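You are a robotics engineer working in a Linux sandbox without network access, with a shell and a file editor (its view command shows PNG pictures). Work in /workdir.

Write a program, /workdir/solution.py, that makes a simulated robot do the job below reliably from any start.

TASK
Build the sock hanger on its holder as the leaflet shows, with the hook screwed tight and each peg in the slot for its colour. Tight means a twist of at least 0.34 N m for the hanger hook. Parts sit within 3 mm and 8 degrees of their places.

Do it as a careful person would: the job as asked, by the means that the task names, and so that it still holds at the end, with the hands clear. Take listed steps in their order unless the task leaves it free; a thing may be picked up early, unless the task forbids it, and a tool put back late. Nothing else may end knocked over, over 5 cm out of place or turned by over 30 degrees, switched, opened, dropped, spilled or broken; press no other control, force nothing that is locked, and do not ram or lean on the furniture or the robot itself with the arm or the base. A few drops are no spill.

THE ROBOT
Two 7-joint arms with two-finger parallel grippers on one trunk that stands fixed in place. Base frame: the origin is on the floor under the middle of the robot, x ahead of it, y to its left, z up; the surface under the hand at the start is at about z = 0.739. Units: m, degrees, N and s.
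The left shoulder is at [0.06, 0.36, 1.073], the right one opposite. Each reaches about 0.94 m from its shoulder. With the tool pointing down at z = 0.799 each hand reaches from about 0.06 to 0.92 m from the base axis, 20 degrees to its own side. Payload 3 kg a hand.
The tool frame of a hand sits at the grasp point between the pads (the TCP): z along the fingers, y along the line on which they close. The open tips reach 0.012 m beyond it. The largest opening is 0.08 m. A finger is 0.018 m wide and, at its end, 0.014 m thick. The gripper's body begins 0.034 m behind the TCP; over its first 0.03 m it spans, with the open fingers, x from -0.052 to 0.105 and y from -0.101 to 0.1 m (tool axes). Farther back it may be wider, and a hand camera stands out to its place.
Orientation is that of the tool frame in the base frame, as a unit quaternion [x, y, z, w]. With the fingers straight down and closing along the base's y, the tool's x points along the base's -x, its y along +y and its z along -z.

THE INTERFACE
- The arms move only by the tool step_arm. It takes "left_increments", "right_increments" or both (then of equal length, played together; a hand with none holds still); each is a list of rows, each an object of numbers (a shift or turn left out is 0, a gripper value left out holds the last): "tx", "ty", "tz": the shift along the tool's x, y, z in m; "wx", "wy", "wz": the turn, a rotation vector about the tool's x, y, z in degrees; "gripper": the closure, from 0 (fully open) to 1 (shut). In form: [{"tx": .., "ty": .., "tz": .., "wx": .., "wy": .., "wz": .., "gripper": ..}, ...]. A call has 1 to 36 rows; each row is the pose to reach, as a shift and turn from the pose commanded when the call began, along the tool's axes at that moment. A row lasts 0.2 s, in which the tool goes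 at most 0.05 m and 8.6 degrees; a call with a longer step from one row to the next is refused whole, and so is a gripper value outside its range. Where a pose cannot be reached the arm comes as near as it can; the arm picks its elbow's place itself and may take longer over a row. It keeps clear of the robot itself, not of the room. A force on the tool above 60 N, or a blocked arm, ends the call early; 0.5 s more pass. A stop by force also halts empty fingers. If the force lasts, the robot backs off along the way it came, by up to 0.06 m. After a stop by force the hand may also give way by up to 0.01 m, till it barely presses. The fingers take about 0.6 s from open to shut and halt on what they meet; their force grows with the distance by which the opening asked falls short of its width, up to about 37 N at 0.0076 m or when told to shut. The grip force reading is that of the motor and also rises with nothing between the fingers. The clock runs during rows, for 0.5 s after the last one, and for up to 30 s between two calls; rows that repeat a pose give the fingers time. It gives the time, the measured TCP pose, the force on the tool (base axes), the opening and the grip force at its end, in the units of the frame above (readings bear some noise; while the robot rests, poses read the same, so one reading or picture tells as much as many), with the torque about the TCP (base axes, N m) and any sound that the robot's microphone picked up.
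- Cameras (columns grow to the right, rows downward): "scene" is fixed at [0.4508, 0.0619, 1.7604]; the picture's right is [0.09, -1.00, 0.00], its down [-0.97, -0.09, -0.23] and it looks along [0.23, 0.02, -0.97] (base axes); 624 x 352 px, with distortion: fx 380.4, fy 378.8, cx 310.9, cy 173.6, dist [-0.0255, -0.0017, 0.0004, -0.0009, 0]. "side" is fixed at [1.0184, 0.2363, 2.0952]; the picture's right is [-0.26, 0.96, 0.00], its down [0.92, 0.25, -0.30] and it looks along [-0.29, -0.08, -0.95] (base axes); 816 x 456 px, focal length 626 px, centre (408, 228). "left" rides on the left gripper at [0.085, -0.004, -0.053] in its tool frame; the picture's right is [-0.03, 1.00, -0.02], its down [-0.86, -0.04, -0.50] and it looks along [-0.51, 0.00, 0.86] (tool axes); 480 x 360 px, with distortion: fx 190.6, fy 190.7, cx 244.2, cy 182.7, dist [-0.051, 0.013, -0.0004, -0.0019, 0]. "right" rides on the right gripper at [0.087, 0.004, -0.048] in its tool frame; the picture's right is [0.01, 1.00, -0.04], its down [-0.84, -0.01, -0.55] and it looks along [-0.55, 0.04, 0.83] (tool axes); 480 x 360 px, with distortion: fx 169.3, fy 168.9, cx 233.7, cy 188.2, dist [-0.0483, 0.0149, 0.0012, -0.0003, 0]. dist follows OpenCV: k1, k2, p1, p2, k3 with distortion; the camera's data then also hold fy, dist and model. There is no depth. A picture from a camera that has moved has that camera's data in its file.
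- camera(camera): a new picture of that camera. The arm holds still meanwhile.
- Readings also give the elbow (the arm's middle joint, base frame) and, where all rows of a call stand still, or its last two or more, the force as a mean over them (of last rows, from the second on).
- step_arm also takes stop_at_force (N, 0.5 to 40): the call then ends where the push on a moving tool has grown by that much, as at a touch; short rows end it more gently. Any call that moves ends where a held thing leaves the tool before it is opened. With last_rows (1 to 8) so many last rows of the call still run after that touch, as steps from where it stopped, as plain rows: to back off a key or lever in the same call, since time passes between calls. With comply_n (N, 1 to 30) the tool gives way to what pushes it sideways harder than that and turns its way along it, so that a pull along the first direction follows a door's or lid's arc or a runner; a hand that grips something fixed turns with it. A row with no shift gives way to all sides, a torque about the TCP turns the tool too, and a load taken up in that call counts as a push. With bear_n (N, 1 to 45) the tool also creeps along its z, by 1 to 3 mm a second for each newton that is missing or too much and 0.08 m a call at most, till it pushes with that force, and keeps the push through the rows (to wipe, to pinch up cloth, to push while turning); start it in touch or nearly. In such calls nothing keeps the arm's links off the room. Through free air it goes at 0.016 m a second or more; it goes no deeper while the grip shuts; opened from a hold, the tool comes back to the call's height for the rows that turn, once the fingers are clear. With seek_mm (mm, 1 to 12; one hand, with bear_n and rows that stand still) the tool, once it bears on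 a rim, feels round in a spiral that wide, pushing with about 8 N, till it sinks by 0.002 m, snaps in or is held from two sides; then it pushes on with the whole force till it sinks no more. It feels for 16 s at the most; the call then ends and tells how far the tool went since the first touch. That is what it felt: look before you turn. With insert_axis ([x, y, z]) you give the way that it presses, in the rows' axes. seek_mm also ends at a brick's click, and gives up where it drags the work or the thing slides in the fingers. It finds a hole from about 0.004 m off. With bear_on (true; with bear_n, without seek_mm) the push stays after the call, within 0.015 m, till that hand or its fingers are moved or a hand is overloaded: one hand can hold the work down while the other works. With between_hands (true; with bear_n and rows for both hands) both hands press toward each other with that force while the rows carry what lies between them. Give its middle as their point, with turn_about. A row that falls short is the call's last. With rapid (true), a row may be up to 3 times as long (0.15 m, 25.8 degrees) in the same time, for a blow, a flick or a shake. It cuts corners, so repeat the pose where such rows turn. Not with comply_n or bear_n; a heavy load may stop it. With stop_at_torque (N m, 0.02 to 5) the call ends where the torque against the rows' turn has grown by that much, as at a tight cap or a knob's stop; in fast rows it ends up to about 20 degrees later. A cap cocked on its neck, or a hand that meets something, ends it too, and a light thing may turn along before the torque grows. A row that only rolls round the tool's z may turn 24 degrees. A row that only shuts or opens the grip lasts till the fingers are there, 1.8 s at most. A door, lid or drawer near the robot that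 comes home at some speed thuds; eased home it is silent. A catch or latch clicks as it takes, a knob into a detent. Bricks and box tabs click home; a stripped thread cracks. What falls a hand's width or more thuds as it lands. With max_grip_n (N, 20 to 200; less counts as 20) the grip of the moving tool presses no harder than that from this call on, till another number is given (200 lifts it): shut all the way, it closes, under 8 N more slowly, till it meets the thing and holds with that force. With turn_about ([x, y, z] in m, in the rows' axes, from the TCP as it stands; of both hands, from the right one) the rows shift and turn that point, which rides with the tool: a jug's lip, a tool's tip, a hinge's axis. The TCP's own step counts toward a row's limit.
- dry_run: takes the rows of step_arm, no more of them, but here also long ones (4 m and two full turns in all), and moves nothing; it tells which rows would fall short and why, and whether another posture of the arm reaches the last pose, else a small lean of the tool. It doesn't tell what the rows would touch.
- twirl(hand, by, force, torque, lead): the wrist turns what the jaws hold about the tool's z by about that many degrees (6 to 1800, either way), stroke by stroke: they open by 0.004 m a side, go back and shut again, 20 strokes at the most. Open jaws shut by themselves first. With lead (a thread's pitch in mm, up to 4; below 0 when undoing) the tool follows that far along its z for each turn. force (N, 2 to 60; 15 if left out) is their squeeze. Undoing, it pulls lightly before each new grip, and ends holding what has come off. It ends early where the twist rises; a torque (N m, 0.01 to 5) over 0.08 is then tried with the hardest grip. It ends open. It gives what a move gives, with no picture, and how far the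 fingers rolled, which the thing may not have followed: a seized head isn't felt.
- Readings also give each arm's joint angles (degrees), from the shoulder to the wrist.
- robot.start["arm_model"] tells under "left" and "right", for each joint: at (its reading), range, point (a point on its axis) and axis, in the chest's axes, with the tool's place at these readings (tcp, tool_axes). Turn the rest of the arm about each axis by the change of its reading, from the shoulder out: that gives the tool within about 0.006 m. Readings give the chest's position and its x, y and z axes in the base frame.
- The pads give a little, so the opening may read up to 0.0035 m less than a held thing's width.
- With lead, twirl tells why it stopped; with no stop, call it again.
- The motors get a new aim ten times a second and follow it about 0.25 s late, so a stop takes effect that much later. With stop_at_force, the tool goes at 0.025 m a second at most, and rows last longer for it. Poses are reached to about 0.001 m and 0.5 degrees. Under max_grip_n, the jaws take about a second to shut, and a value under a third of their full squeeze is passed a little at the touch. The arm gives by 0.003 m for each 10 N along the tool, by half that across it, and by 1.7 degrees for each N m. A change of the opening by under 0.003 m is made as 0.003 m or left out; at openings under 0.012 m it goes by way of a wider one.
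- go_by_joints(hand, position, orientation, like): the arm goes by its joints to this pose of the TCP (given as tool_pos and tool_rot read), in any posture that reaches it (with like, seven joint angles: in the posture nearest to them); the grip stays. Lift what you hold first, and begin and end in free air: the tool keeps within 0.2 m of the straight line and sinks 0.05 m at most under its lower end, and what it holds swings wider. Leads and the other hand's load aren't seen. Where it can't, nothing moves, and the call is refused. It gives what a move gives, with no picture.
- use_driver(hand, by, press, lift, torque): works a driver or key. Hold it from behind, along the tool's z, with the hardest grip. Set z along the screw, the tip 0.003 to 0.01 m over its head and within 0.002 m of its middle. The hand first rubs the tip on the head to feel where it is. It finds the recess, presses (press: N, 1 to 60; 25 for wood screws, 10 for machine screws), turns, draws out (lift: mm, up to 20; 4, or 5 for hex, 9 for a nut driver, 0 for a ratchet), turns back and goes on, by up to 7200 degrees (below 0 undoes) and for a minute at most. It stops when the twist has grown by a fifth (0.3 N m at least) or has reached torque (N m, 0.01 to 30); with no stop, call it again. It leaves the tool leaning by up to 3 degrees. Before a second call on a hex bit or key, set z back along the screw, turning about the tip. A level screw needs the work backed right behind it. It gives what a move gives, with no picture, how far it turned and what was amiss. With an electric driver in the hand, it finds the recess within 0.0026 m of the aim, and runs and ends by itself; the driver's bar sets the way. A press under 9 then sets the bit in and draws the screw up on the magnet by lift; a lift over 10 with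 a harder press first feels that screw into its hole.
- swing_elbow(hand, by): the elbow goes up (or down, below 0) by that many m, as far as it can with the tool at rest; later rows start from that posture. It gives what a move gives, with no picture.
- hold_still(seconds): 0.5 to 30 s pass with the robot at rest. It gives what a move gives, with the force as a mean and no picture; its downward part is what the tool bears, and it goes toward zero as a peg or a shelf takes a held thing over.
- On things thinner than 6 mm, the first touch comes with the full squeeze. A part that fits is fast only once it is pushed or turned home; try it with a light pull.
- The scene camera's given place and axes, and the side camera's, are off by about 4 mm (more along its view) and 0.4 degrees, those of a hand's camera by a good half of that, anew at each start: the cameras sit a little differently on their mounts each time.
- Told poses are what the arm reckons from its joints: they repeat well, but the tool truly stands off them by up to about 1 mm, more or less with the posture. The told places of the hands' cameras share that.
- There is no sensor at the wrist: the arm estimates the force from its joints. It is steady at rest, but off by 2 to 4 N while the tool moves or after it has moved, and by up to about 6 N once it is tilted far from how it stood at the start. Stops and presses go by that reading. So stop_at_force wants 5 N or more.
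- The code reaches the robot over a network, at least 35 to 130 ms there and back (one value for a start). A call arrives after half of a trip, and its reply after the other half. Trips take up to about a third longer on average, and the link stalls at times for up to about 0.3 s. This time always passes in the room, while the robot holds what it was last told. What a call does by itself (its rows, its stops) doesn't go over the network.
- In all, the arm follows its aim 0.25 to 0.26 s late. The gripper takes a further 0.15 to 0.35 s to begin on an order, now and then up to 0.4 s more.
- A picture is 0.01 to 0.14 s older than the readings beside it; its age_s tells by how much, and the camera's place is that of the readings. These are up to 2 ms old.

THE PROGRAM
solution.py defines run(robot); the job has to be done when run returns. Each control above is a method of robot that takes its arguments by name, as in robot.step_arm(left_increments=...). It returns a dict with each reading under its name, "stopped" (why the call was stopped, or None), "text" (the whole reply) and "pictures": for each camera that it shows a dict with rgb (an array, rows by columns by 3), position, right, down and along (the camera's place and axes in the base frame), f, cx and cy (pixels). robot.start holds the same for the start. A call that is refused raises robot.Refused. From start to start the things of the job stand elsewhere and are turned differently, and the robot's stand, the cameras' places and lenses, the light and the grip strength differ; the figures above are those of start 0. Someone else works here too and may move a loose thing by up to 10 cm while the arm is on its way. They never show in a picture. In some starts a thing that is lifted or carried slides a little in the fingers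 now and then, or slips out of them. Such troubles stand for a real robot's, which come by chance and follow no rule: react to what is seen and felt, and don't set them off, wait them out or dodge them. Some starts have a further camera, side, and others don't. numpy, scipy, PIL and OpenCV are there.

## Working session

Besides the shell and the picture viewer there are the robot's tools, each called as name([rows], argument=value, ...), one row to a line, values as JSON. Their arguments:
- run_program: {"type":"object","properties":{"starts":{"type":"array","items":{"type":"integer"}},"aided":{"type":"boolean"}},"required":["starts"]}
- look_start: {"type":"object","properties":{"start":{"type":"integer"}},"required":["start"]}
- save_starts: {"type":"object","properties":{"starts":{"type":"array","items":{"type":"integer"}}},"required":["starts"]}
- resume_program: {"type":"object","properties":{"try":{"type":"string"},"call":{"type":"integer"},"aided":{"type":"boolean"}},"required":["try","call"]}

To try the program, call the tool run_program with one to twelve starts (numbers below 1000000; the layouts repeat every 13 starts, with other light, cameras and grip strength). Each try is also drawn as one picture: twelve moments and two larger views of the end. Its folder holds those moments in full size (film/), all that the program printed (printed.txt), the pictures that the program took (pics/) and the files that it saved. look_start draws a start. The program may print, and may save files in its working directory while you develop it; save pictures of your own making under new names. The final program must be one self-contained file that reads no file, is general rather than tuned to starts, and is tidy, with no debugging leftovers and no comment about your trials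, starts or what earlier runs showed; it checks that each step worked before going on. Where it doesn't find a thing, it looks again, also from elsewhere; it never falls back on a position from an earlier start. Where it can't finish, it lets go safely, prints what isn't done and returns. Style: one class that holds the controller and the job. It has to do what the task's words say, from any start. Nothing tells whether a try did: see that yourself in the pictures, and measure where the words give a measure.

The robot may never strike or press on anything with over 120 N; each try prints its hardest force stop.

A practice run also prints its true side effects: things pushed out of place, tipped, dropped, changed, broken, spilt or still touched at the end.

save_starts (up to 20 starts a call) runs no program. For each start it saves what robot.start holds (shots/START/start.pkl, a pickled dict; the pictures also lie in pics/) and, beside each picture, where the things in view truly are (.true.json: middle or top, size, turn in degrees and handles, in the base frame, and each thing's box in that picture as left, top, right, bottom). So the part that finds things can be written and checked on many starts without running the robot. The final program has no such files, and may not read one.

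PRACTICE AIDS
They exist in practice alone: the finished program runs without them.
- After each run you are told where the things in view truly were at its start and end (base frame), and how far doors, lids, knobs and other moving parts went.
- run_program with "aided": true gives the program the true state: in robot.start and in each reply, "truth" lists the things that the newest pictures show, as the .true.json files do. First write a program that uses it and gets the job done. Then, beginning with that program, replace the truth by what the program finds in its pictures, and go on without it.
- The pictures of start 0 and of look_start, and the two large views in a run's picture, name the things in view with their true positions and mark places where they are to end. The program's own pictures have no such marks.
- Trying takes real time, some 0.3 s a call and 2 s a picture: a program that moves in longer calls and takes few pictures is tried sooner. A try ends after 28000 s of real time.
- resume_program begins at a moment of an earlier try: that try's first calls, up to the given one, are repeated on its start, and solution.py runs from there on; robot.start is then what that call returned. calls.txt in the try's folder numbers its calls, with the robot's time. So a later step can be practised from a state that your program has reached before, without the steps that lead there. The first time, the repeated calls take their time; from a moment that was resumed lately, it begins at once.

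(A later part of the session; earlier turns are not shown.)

View /workdir/tmp/a.png

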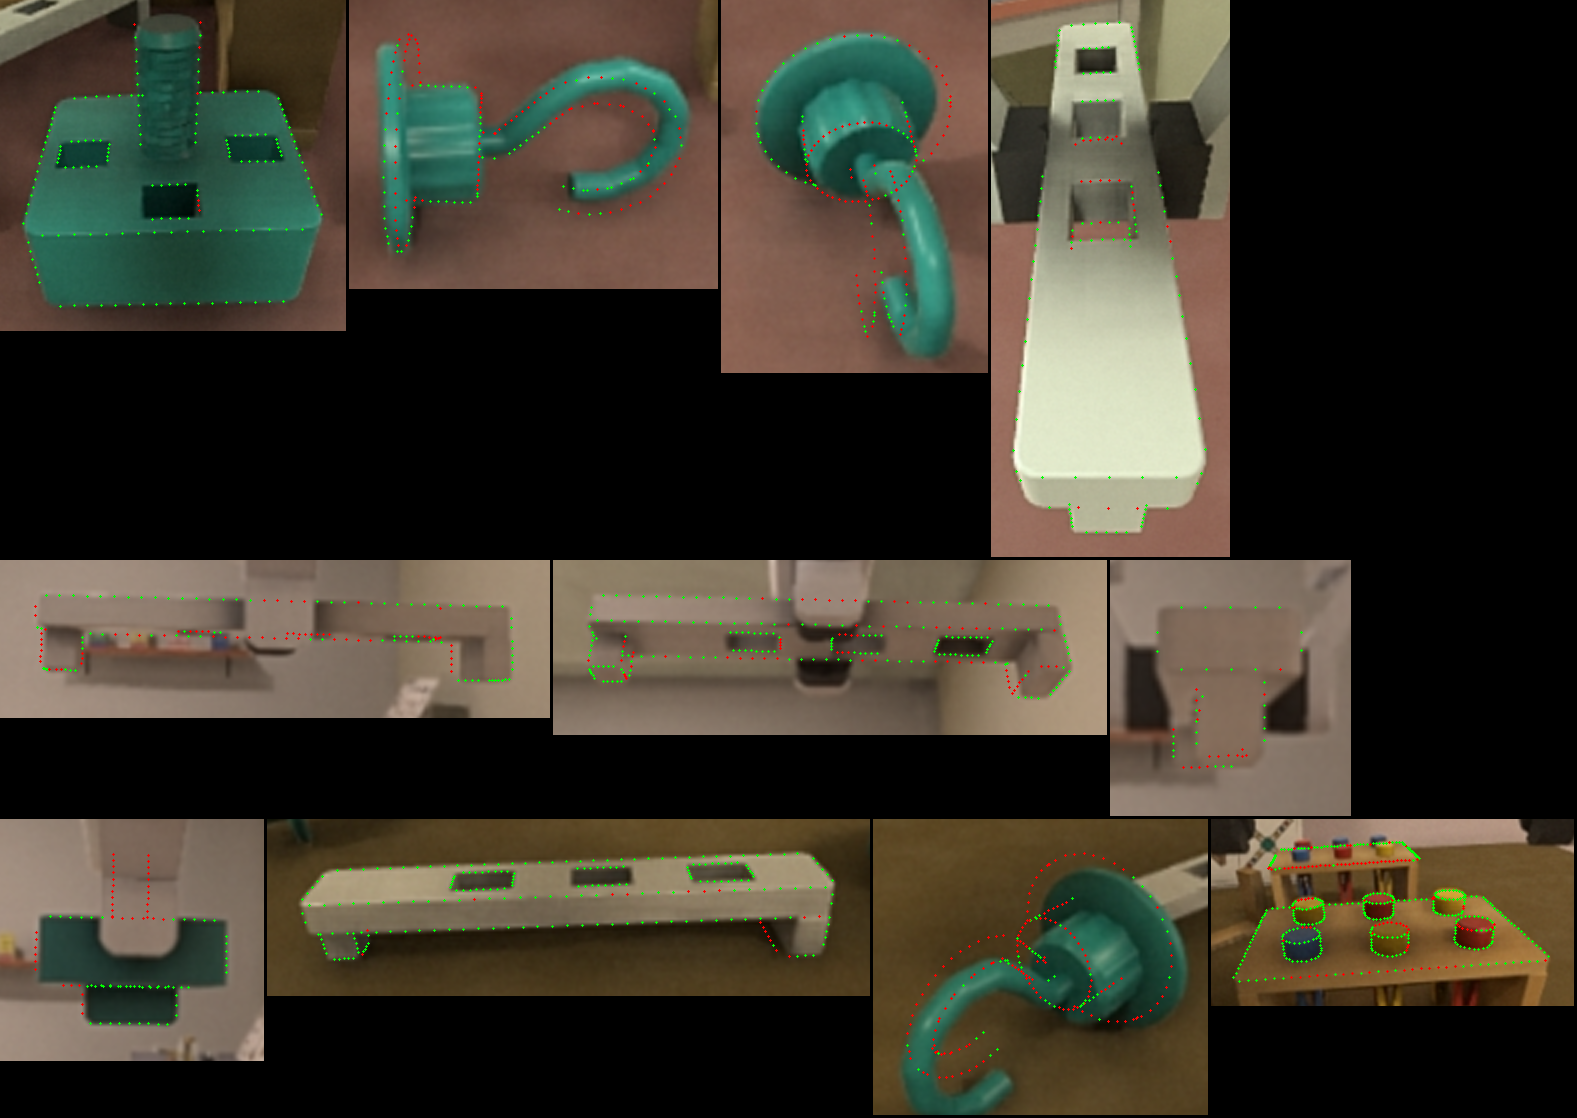

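```bash
cd /workdir && ls . src dev runs && cat src/p1_geom.py src/p2_shapes.py
```

```text
.:
dev
pics
runs
shots
solution.py
src
start0
tmp

dev:
base.py
bundle.py
c1.py
cam.py
e1.py
e2.py
e3.py
lib.py
m1.py
m2.py
mont.py
ortho.py
setsize.py
t1.py

runs:
002_start6
003_start0
004_start1
004_start2
004_start3
004_start4
004_start5
004_start6
005_start10
005_start11
005_start12
005_start13
005_start7
005_start8
005_start9
006_start18

src:
p1_geom.py
p2_shapes.py
p3_vision.py
p4_find.py
"""Builds the sock hanger on its holder: hub, four arms, hook and twelve pegs.

Poses are 4 x 4 matrices in the base frame, lengths are metres and angles degrees.
Every part has a small solid model. Its pose comes from fitting the model's edges to
pictures of the hand cameras; grips are chosen by reach and clearance.
"""
from functools import lru_cache
from itertools import permutations, product
from types import SimpleNamespace as Record

import cv2
import numpy as np
from scipy import ndimage
from scipy.optimize import linear_sum_assignment
from scipy.spatial.transform import Rotation

HANDS = ("left", "right")
X, Y, Z = np.eye(3)
MM = 0.001
FULL_OPENING = 0.08
PIXEL_OFFSET = 0.5
TABLE_HEIGHT = 0.739
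AREA = np.array([[0.40, -0.70], [1.20, 0.76]])

# Sizes of the kit in mm; one common scale factor is measured at every start.
SIZE = Record(
    socket=41.63, socket_hole=27.79, socket_top=62.5, socket_depth=15.0,
    strip_width=28.37, strip_top=6.8,
    post_in=139.0, post_out=154.17, post_width=28.33, post_top=67.1,
    hub=51.63, hub_bottom=11.5, hub_top=29.45, spigot=26.8, stud=10.8, stud_top=53.0,
    hub_corner=4.34, hub_hole=10.1, hub_hole_at=17.12,
    arm_length=140.94, arm_width=21.07, arm_bottom=13.4, arm_top=22.55, foot=11.5,
    tenon=9.64, tenon_at=-64.73,
    slot_length=16.67, slot_width=10.81, slot_first=-22.82, slot_pitch=32.37,
    rack_length=147.8, rack_width=94.0, rack_top=78.3, rack_board=7.0,
    rack_pitch=44.0, rack_row=46.0,
    head=18.56, head_height=10.4, peg_length=73.5, peg_width=14.0, peg_tip=7.0, peg_thickness=9.0,
    flange=53.8, flange_top=3.5, boss=28.6, boss_top=20.5,
    wire=6.5, ring=17.0, ring_at=50.0, stem_top=26.0,
)
MIDDLE = {"hub": (0, 0, 19), "arm": (0, 0, 16), "hook": (0, 0, 16), "peg": (0, 0, -18)}
SYMMETRY = {"hub": 4, "arm": 1, "hook": 1, "peg": 2, "holder": 4, "rack": 2}
PEG_TINTS = {"red": (0.7, -0.3, -0.4), "yellow": (0.4, 0.25, -0.65), "blue": (-0.4, 0.03, 0.37)}


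# ---------------------------------------------------------------------------- geometry

def unit(v):
    v = np.asarray(v, float)
    return v / np.maximum(np.linalg.norm(v, axis=-1, keepdims=True), 1e-12)


def shift(v):
    pose = np.eye(4)
    pose[:3, 3] = v
    return pose


def turn(axis, degrees=1.0):
    pose = np.eye(4)
    pose[:3, :3] = cv2.Rodrigues(np.radians(np.asarray(axis, float) * degrees))[0]
    return pose


def inverse(pose):
    result = np.eye(4)
    result[:3, :3] = pose[:3, :3].T
    result[:3, 3] = -pose[:3, 3] @ pose[:3, :3]
    return result


def apply(pose, points):
    return np.asarray(points, float) @ pose[:3, :3].T + pose[:3, 3]


def rotation_of(pose):
    """The rotation vector of a pose, in degrees."""
    return Rotation.from_matrix(pose[:3, :3]).as_rotvec(degrees=True)


def gap(a, b):
    """The distance and the angle between two poses."""
    cosine = (np.sum(a[:3, :3] * b[:3, :3]) - 1) / 2
    return np.linalg.norm(a[:3, 3] - b[:3, 3]), np.degrees(np.arccos(np.clip(cosine, -1, 1)))


def angle_between(a, b):
    return np.degrees(np.arccos(np.clip(unit(a) @ unit(b), -1, 1)))


def heading(v):
    return np.degrees(np.arctan2(v[1], v[0]))


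def wrapped(degrees, period=360.0):
    return (degrees + period / 2) % period - period / 2


def pointing_down(position, yaw=0.0, pitch=0.0):
    """A tool pose; at yaw 0 its camera is on the robot's side, pitch points it ahead."""
    return shift(position) @ turn(Z, yaw) @ turn(Y, 180 - pitch)


# ------------------------------------------------------------------------- part models
# An edge sample is a row of: point, tangent, the normals of its two faces, the radius
# it is rounded with, and the widths of its two faces. Outlines of round bodies have no
# normals, and their radius is signed for the side.

def straight_edge(start, end, normals, widths, radius=0.0, trim=2.0, spacing=3.0):
    start, end = np.array(start, float), np.array(end, float)
    length = np.linalg.norm(end - start)
    along = (end - start) / length
    trim = min(trim, 0.35 * length)
    steps = np.linspace(trim, length - trim, max(2, int(round(length) / spacing)))
    inset = radius * (normals[0] + normals[1])
    return [np.r_[start + s * along - inset, along, normals[0], normals[1], radius, widths]
            for s in steps]


def box_edges(low, high, bevel=0.0, corner=0.0, spacing=3.0):
    bounds, axes, rows = np.array([low, high], float), np.eye(3), []
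    extent = bounds[1] - bounds[0]
    for k, side_a, side_b in product(range(3), (0, 1), (0, 1)):
        a, b = (k + 1) % 3, (k + 2) % 3
        start = bounds[0, k] * axes[k] + bounds[side_a, a] * axes[a] + bounds[side_b, b] * axes[b]
        normals = (2 * side_a - 1) * axes[a], (2 * side_b - 1) * axes[b]
        rows += straight_edge(start, start + extent[k] * axes[k], normals, extent[[b, a]],
                              corner if k == 2 else bevel, 2.0 + round(corner) / 2, spacing)
    return rows


def hole_edges(centre, length, width, depth, facing=1):
    rows = []
    for (across, along, a, b), side in product(((X, Y, length, width), (Y, X, width, length)), (-1, 1)):
        middle = np.array(centre, float) + side * across * a / 2
        rows += straight_edge(middle - along * b / 2, middle + along * b / 2,
                              (facing * Z, -side * across), (20, depth), spacing=2.0)
    return rows


def round_outline(start, end, radius, trim=1.5):
    return [row for side in (-1, 1)
            for row in straight_edge(start, end, (0 * Z, 0 * Z), (0, 0), side * radius, trim, 2.0)]


def cylinder_edges(diameter, bottom, top, bevel=0.8):
    rows = round_outline(bottom * Z, top * Z, diameter / 2)
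    for angle in np.linspace(0, 2 * np.pi, 48 if diameter > 25 else 24, endpoint=False):
        out = np.array([np.cos(angle), np.sin(angle), 0])
        for height, face in ((bottom, -Z), (top, Z)):
            point = out * diameter / 2 + height * Z - bevel * (out + face)
            rows.append(np.r_[point, np.cross(Z, out), face, out, bevel, diameter, top - bottom])
    return rows


def block(length, width, bottom, top, x=0.0, y=0.0):
    return (x - length / 2, y - width / 2, bottom), (x + length / 2, y + width / 2, top)


def holder_model(s):
    post_at, post = (s.post_in + s.post_out) / 2, s.post_out - s.post_in
    boxes = [block(s.socket, s.socket, s.strip_top, s.socket_top),
             block(2 * s.post_out, s.strip_width, 0, s.strip_top),
             block(s.strip_width, 2 * s.post_out, 0, s.strip_top)]
    for side in (-1, 1):
        boxes += [block(post, s.post_width, 0, s.post_top, x=side * post_at),
                  block(s.post_width, post, 0, s.post_top, y=side * post_at)]
    edges = hole_edges(s.socket_top * Z, s.socket_hole, s.socket_hole, s.socket_depth)
    for number, box in enumerate(boxes):
        edges += [row for row in box_edges(*box, 0.5, 0.5, 8.0 if number in (1, 2) else 4.0)
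                  if row[2] > box[0][2] + 1]
    return edges, boxes, [], []


def hub_model(s):
    boxes = [block(s.hub, s.hub, s.hub_bottom, s.hub_top), block(s.spigot, s.spigot, 0, s.hub_bottom)]
    edges = box_edges(*boxes[0], 0.5, s.hub_corner) + box_edges(*boxes[1], 0.5, 1.0)
    for out in (X, Y, -X, -Y):
        edges += hole_edges(out * s.hub_hole_at + s.hub_top * Z, s.hub_hole, s.hub_hole, 13)
    edges += round_outline(s.hub_top * Z, s.stud_top * Z, s.stud / 2)
    return edges, boxes, [(s.stud / 2, s.hub_top, s.stud_top)], []


def arm_model(s):
    half, thickness = s.arm_length / 2, s.arm_top - s.arm_bottom
    foot = block(s.foot, s.arm_width, 0, s.arm_bottom + 2, x=half - s.foot / 2)
    tenon = block(s.tenon, s.tenon, 0, s.arm_bottom + 2, x=s.tenon_at)
    edges = box_edges(*block(s.arm_length, s.arm_width, s.arm_bottom, s.arm_top), 0.5, 3.0, 4.0)
    edges += [row for row in box_edges(*foot, 0.5, 2.0) + box_edges(*tenon, 0.3, 0.3, 2.0)
              if row[2] < s.arm_bottom]
    rail = (s.arm_width - s.slot_width) / 2
    boxes = [foot, tenon] + [block(s.arm_length, rail, s.arm_bottom, s.arm_top,
                                   y=side * (s.arm_width - rail) / 2) for side in (-1, 1)]
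    ends = [-half]
    for x in s.slot_first + s.slot_pitch * np.arange(3):
        ends += [x - s.slot_length / 2, x + s.slot_length / 2]
        edges += hole_edges((x, 0, s.arm_top), s.slot_length, s.slot_width, thickness)
        edges += hole_edges((x, 0, s.arm_bottom), s.slot_length, s.slot_width, thickness, -1)
    for a, b in np.reshape(ends + [half], (-1, 2)):
        boxes.append(block(b - a, s.arm_width, s.arm_bottom, s.arm_top, x=(a + b) / 2))
    return edges, boxes, [], []


def rack_model(s):
    board = block(s.rack_length, s.rack_width, s.rack_top - s.rack_board, s.rack_top)
    edges = [row for row in box_edges(*board, 0.5, 3.0, 4.0) if row[2] > s.rack_top - 1]
    return edges, [block(s.rack_length, s.rack_width, 0, s.rack_top)], [], []


def peg_model(s):
    """The origin is under the head; the flat body hangs below, wide along x."""
    edges = cylinder_edges(s.head, 0, s.head_height)
    for a, b in product((-1, 1), (-1, 1)):
        y = b * s.peg_thickness / 2
        edges += straight_edge((a * s.peg_width / 2, y, 0), (a * s.peg_tip / 2, y, -s.peg_length),
                               (a * X, b * Y), (0, 0))
    boxes = [block(s.peg_width, s.peg_thickness, -s.peg_length / 3, 0),
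             block(s.peg_tip, s.peg_thickness, -s.peg_length, 0)]
    return edges, boxes, [(s.head / 2, 0, s.head_height)], []


def hook_model(s):
    """The origin is under the flange; the ring lies in the x-z plane and is closed at +x."""
    angles = np.radians(np.linspace(-30, 205, 11))
    wire = [s.boss_top * Z, s.stem_top * Z]
    wire += [s.ring_at * Z + s.ring * (np.cos(a) * X + np.sin(a) * Z) for a in angles]
    edges = cylinder_edges(s.flange, 0, s.flange_top) + cylinder_edges(s.boss, 1, s.boss_top)
    for start, end in zip(wire, wire[1:]):
        edges += round_outline(start, end, s.wire / 2, trim=1.0)
    cylinders = [(s.flange / 2, 0, s.flange_top), (s.boss / 2, 0, s.boss_top)]
    beads = [np.r_[start + t * (end - start), s.wire / 2]
             for start, end in zip(wire, wire[1:]) for t in (0.0, 0.5)] + [np.r_[wire[-1], s.wire / 2]]
    return edges, [], cylinders, beads


def leaflet_model(_):
    """The origin is the middle of the sheet's lower edge; it leans back along x."""
    return [], [block(60, 480, 0, top, x=20 + 0.4 * (top - 60)) for top in range(60, 301, 60)], [], []


@lru_cache(maxsize=None)
def model(kind):
    """Edge samples and solids (boxes, cylinders round z, beads) of a kind of part, unscaled."""
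    edges, boxes, cylinders, beads = {
        "holder": holder_model, "hub": hub_model, "arm": arm_model, "rack": rack_model,
        "peg": peg_model, "hook": hook_model, "leaflet": leaflet_model}[kind](SIZE)
    edges, boxes = np.reshape(edges, (-1, 15)), MM * np.reshape(boxes, (-1, 2, 3))
    cylinders, beads = MM * np.reshape(cylinders, (-1, 3)), MM * np.reshape(beads, (-1, 4))
    circle = np.array([turn(Z, angle)[:3, 0] for angle in range(0, 360, 20)])
    ball = unit([p for p in product((-1, 0, 1), repeat=3) if any(p)])
    pieces = [np.array(list(product(*box.T))) for box in boxes]
    pieces += [np.vstack([radius * circle + z * Z for z in ends]) for radius, *ends in cylinders]
    pieces += [np.vstack([bead[:3] + bead[3] * ball for bead in beads[i:i + 3]])
               for i in range(0, len(beads) - 1, 2)]
    corners = np.vstack(pieces)
    return Record(points=MM * edges[:, :3], tangents=edges[:, 3:6], normals_a=edges[:, 6:9],
                  normals_b=edges[:, 9:12], radii=MM * edges[:, 12], widths=MM * edges[:, 13:],
                  boxes=boxes, cylinders=cylinders, beads=beads, corners=corners,
                  piece_ends=np.cumsum([len(piece) for piece in pieces])[:-1],
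                  middle=MM * np.array(MIDDLE.get(kind, (0, 0, 60))),
                  reach=np.linalg.norm(corners, axis=1).max())


@lru_cache(maxsize=None)
def rests(kind):
    """The poses, unscaled, in which a part can lie on the plane z = 0 with its middle over the origin."""
    shape, poses = model(kind), []
    for azimuth in {"hub": (0,), "arm": (90, 270), "hook": range(0, 360, 30), "peg": (0, 90)}[kind]:
        plane = np.array([turn(Z, azimuth)[:3, 0], Z])
        profile = (shape.corners - shape.middle) @ plane.T
        hull = cv2.convexHull(np.float32(profile / MM).round(2))[:, 0] * MM
        for a, b in zip(hull, np.roll(hull, -1, 0)):
            along = unit(b - a)
            foot = a - (a @ along) * along
            up = -unit(foot) @ plane
            stable = a @ along < -2 * MM and b @ along > 2 * MM and foot[0] > -0.1 * MM
            if stable and all(angle_between(up, pose[2, :3]) > 5 for pose in poses):
                axis = unit(np.cross(up, Z)) if abs(up[2]) < 0.9999 else X
                poses.append(shift(np.linalg.norm(foot) * Z) @ turn(axis, angle_between(up, Z))
                             @ shift(-shape.middle))
    return poses


def scaled(pose, scale):
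    return shift(pose[:3, 3] * (scale - 1)) @ pose


def middle_of(part, scale):
    return apply(part.pose, scale * model(part.kind).middle)


def distance_to(kind, pose, scale, points):
    """Signed distances of points from a part's solids."""
    shape, local = model(kind), apply(inverse(pose), points)[:, None] / scale
    beyond = np.abs(local - shape.boxes.mean(1)) - np.diff(shape.boxes, axis=1)[:, 0] / 2
    radius, bottom, top = shape.cylinders.T
    beside = np.stack([np.linalg.norm(local[..., :2], axis=-1) - radius,
                       np.maximum(bottom - local[..., 2], local[..., 2] - top)], -1)
    found = [np.linalg.norm(np.maximum(d, 0), axis=-1) + np.minimum(d.max(-1), 0) for d in (beyond, beside)]
    found.append(np.linalg.norm(local - shape.beads[:, :3], axis=-1) - shape.beads[:, 3])
    return scale * np.hstack(found).min(1)


def hidden_by(boxes, cylinders, eye, points):
    """Which of the sight lines from the eye to the points run through one of the solids."""
    rays = points - eye
    rays = np.where(np.abs(rays) < 1e-9, 1e-9, rays)
    cuts = (boxes[None] - eye) / rays[:, None, None]
    enter, leave = cuts.min(2).max(-1), cuts.max(2).min(-1)
    hidden = ((enter < leave) & (enter < 1) & (leave > 0)).any(1)
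    for radius, bottom, top in cylinders:
        cuts = np.sort((np.array([bottom, top]) - eye[2]) / rays[:, 2:], 1).clip(0, 1)
        nearest = (-rays[:, :2] @ eye[:2] / (rays[:, :2] ** 2).sum(1)).clip(cuts[:, 0], cuts[:, 1])
        inside = np.linalg.norm(eye[:2] + nearest[:, None] * rays[:, :2], axis=1) < radius
        hidden |= inside & (cuts[:, 0] < cuts[:, 1])
    return hidden


def finger_boxes(opening):
    """The two fingers in the tool frame."""
    boxes = []
    for side in (-1, 1):
        for half, inner, outer, back, front in ((9, 0, 14, -8, 11), (9.5, 3, 19, -20, -8), (11, 4, 26, -36, -20)):
            ys = sorted((side * (opening / MM / 2 + inner), side * (opening / MM / 2 + outer)))
            boxes.append([(-half, ys[0], back), (half, ys[1], front)])
    return MM * np.array(boxes)


def grown(boxes, margin):
    return boxes + margin * np.array([[-1], [1]])
```

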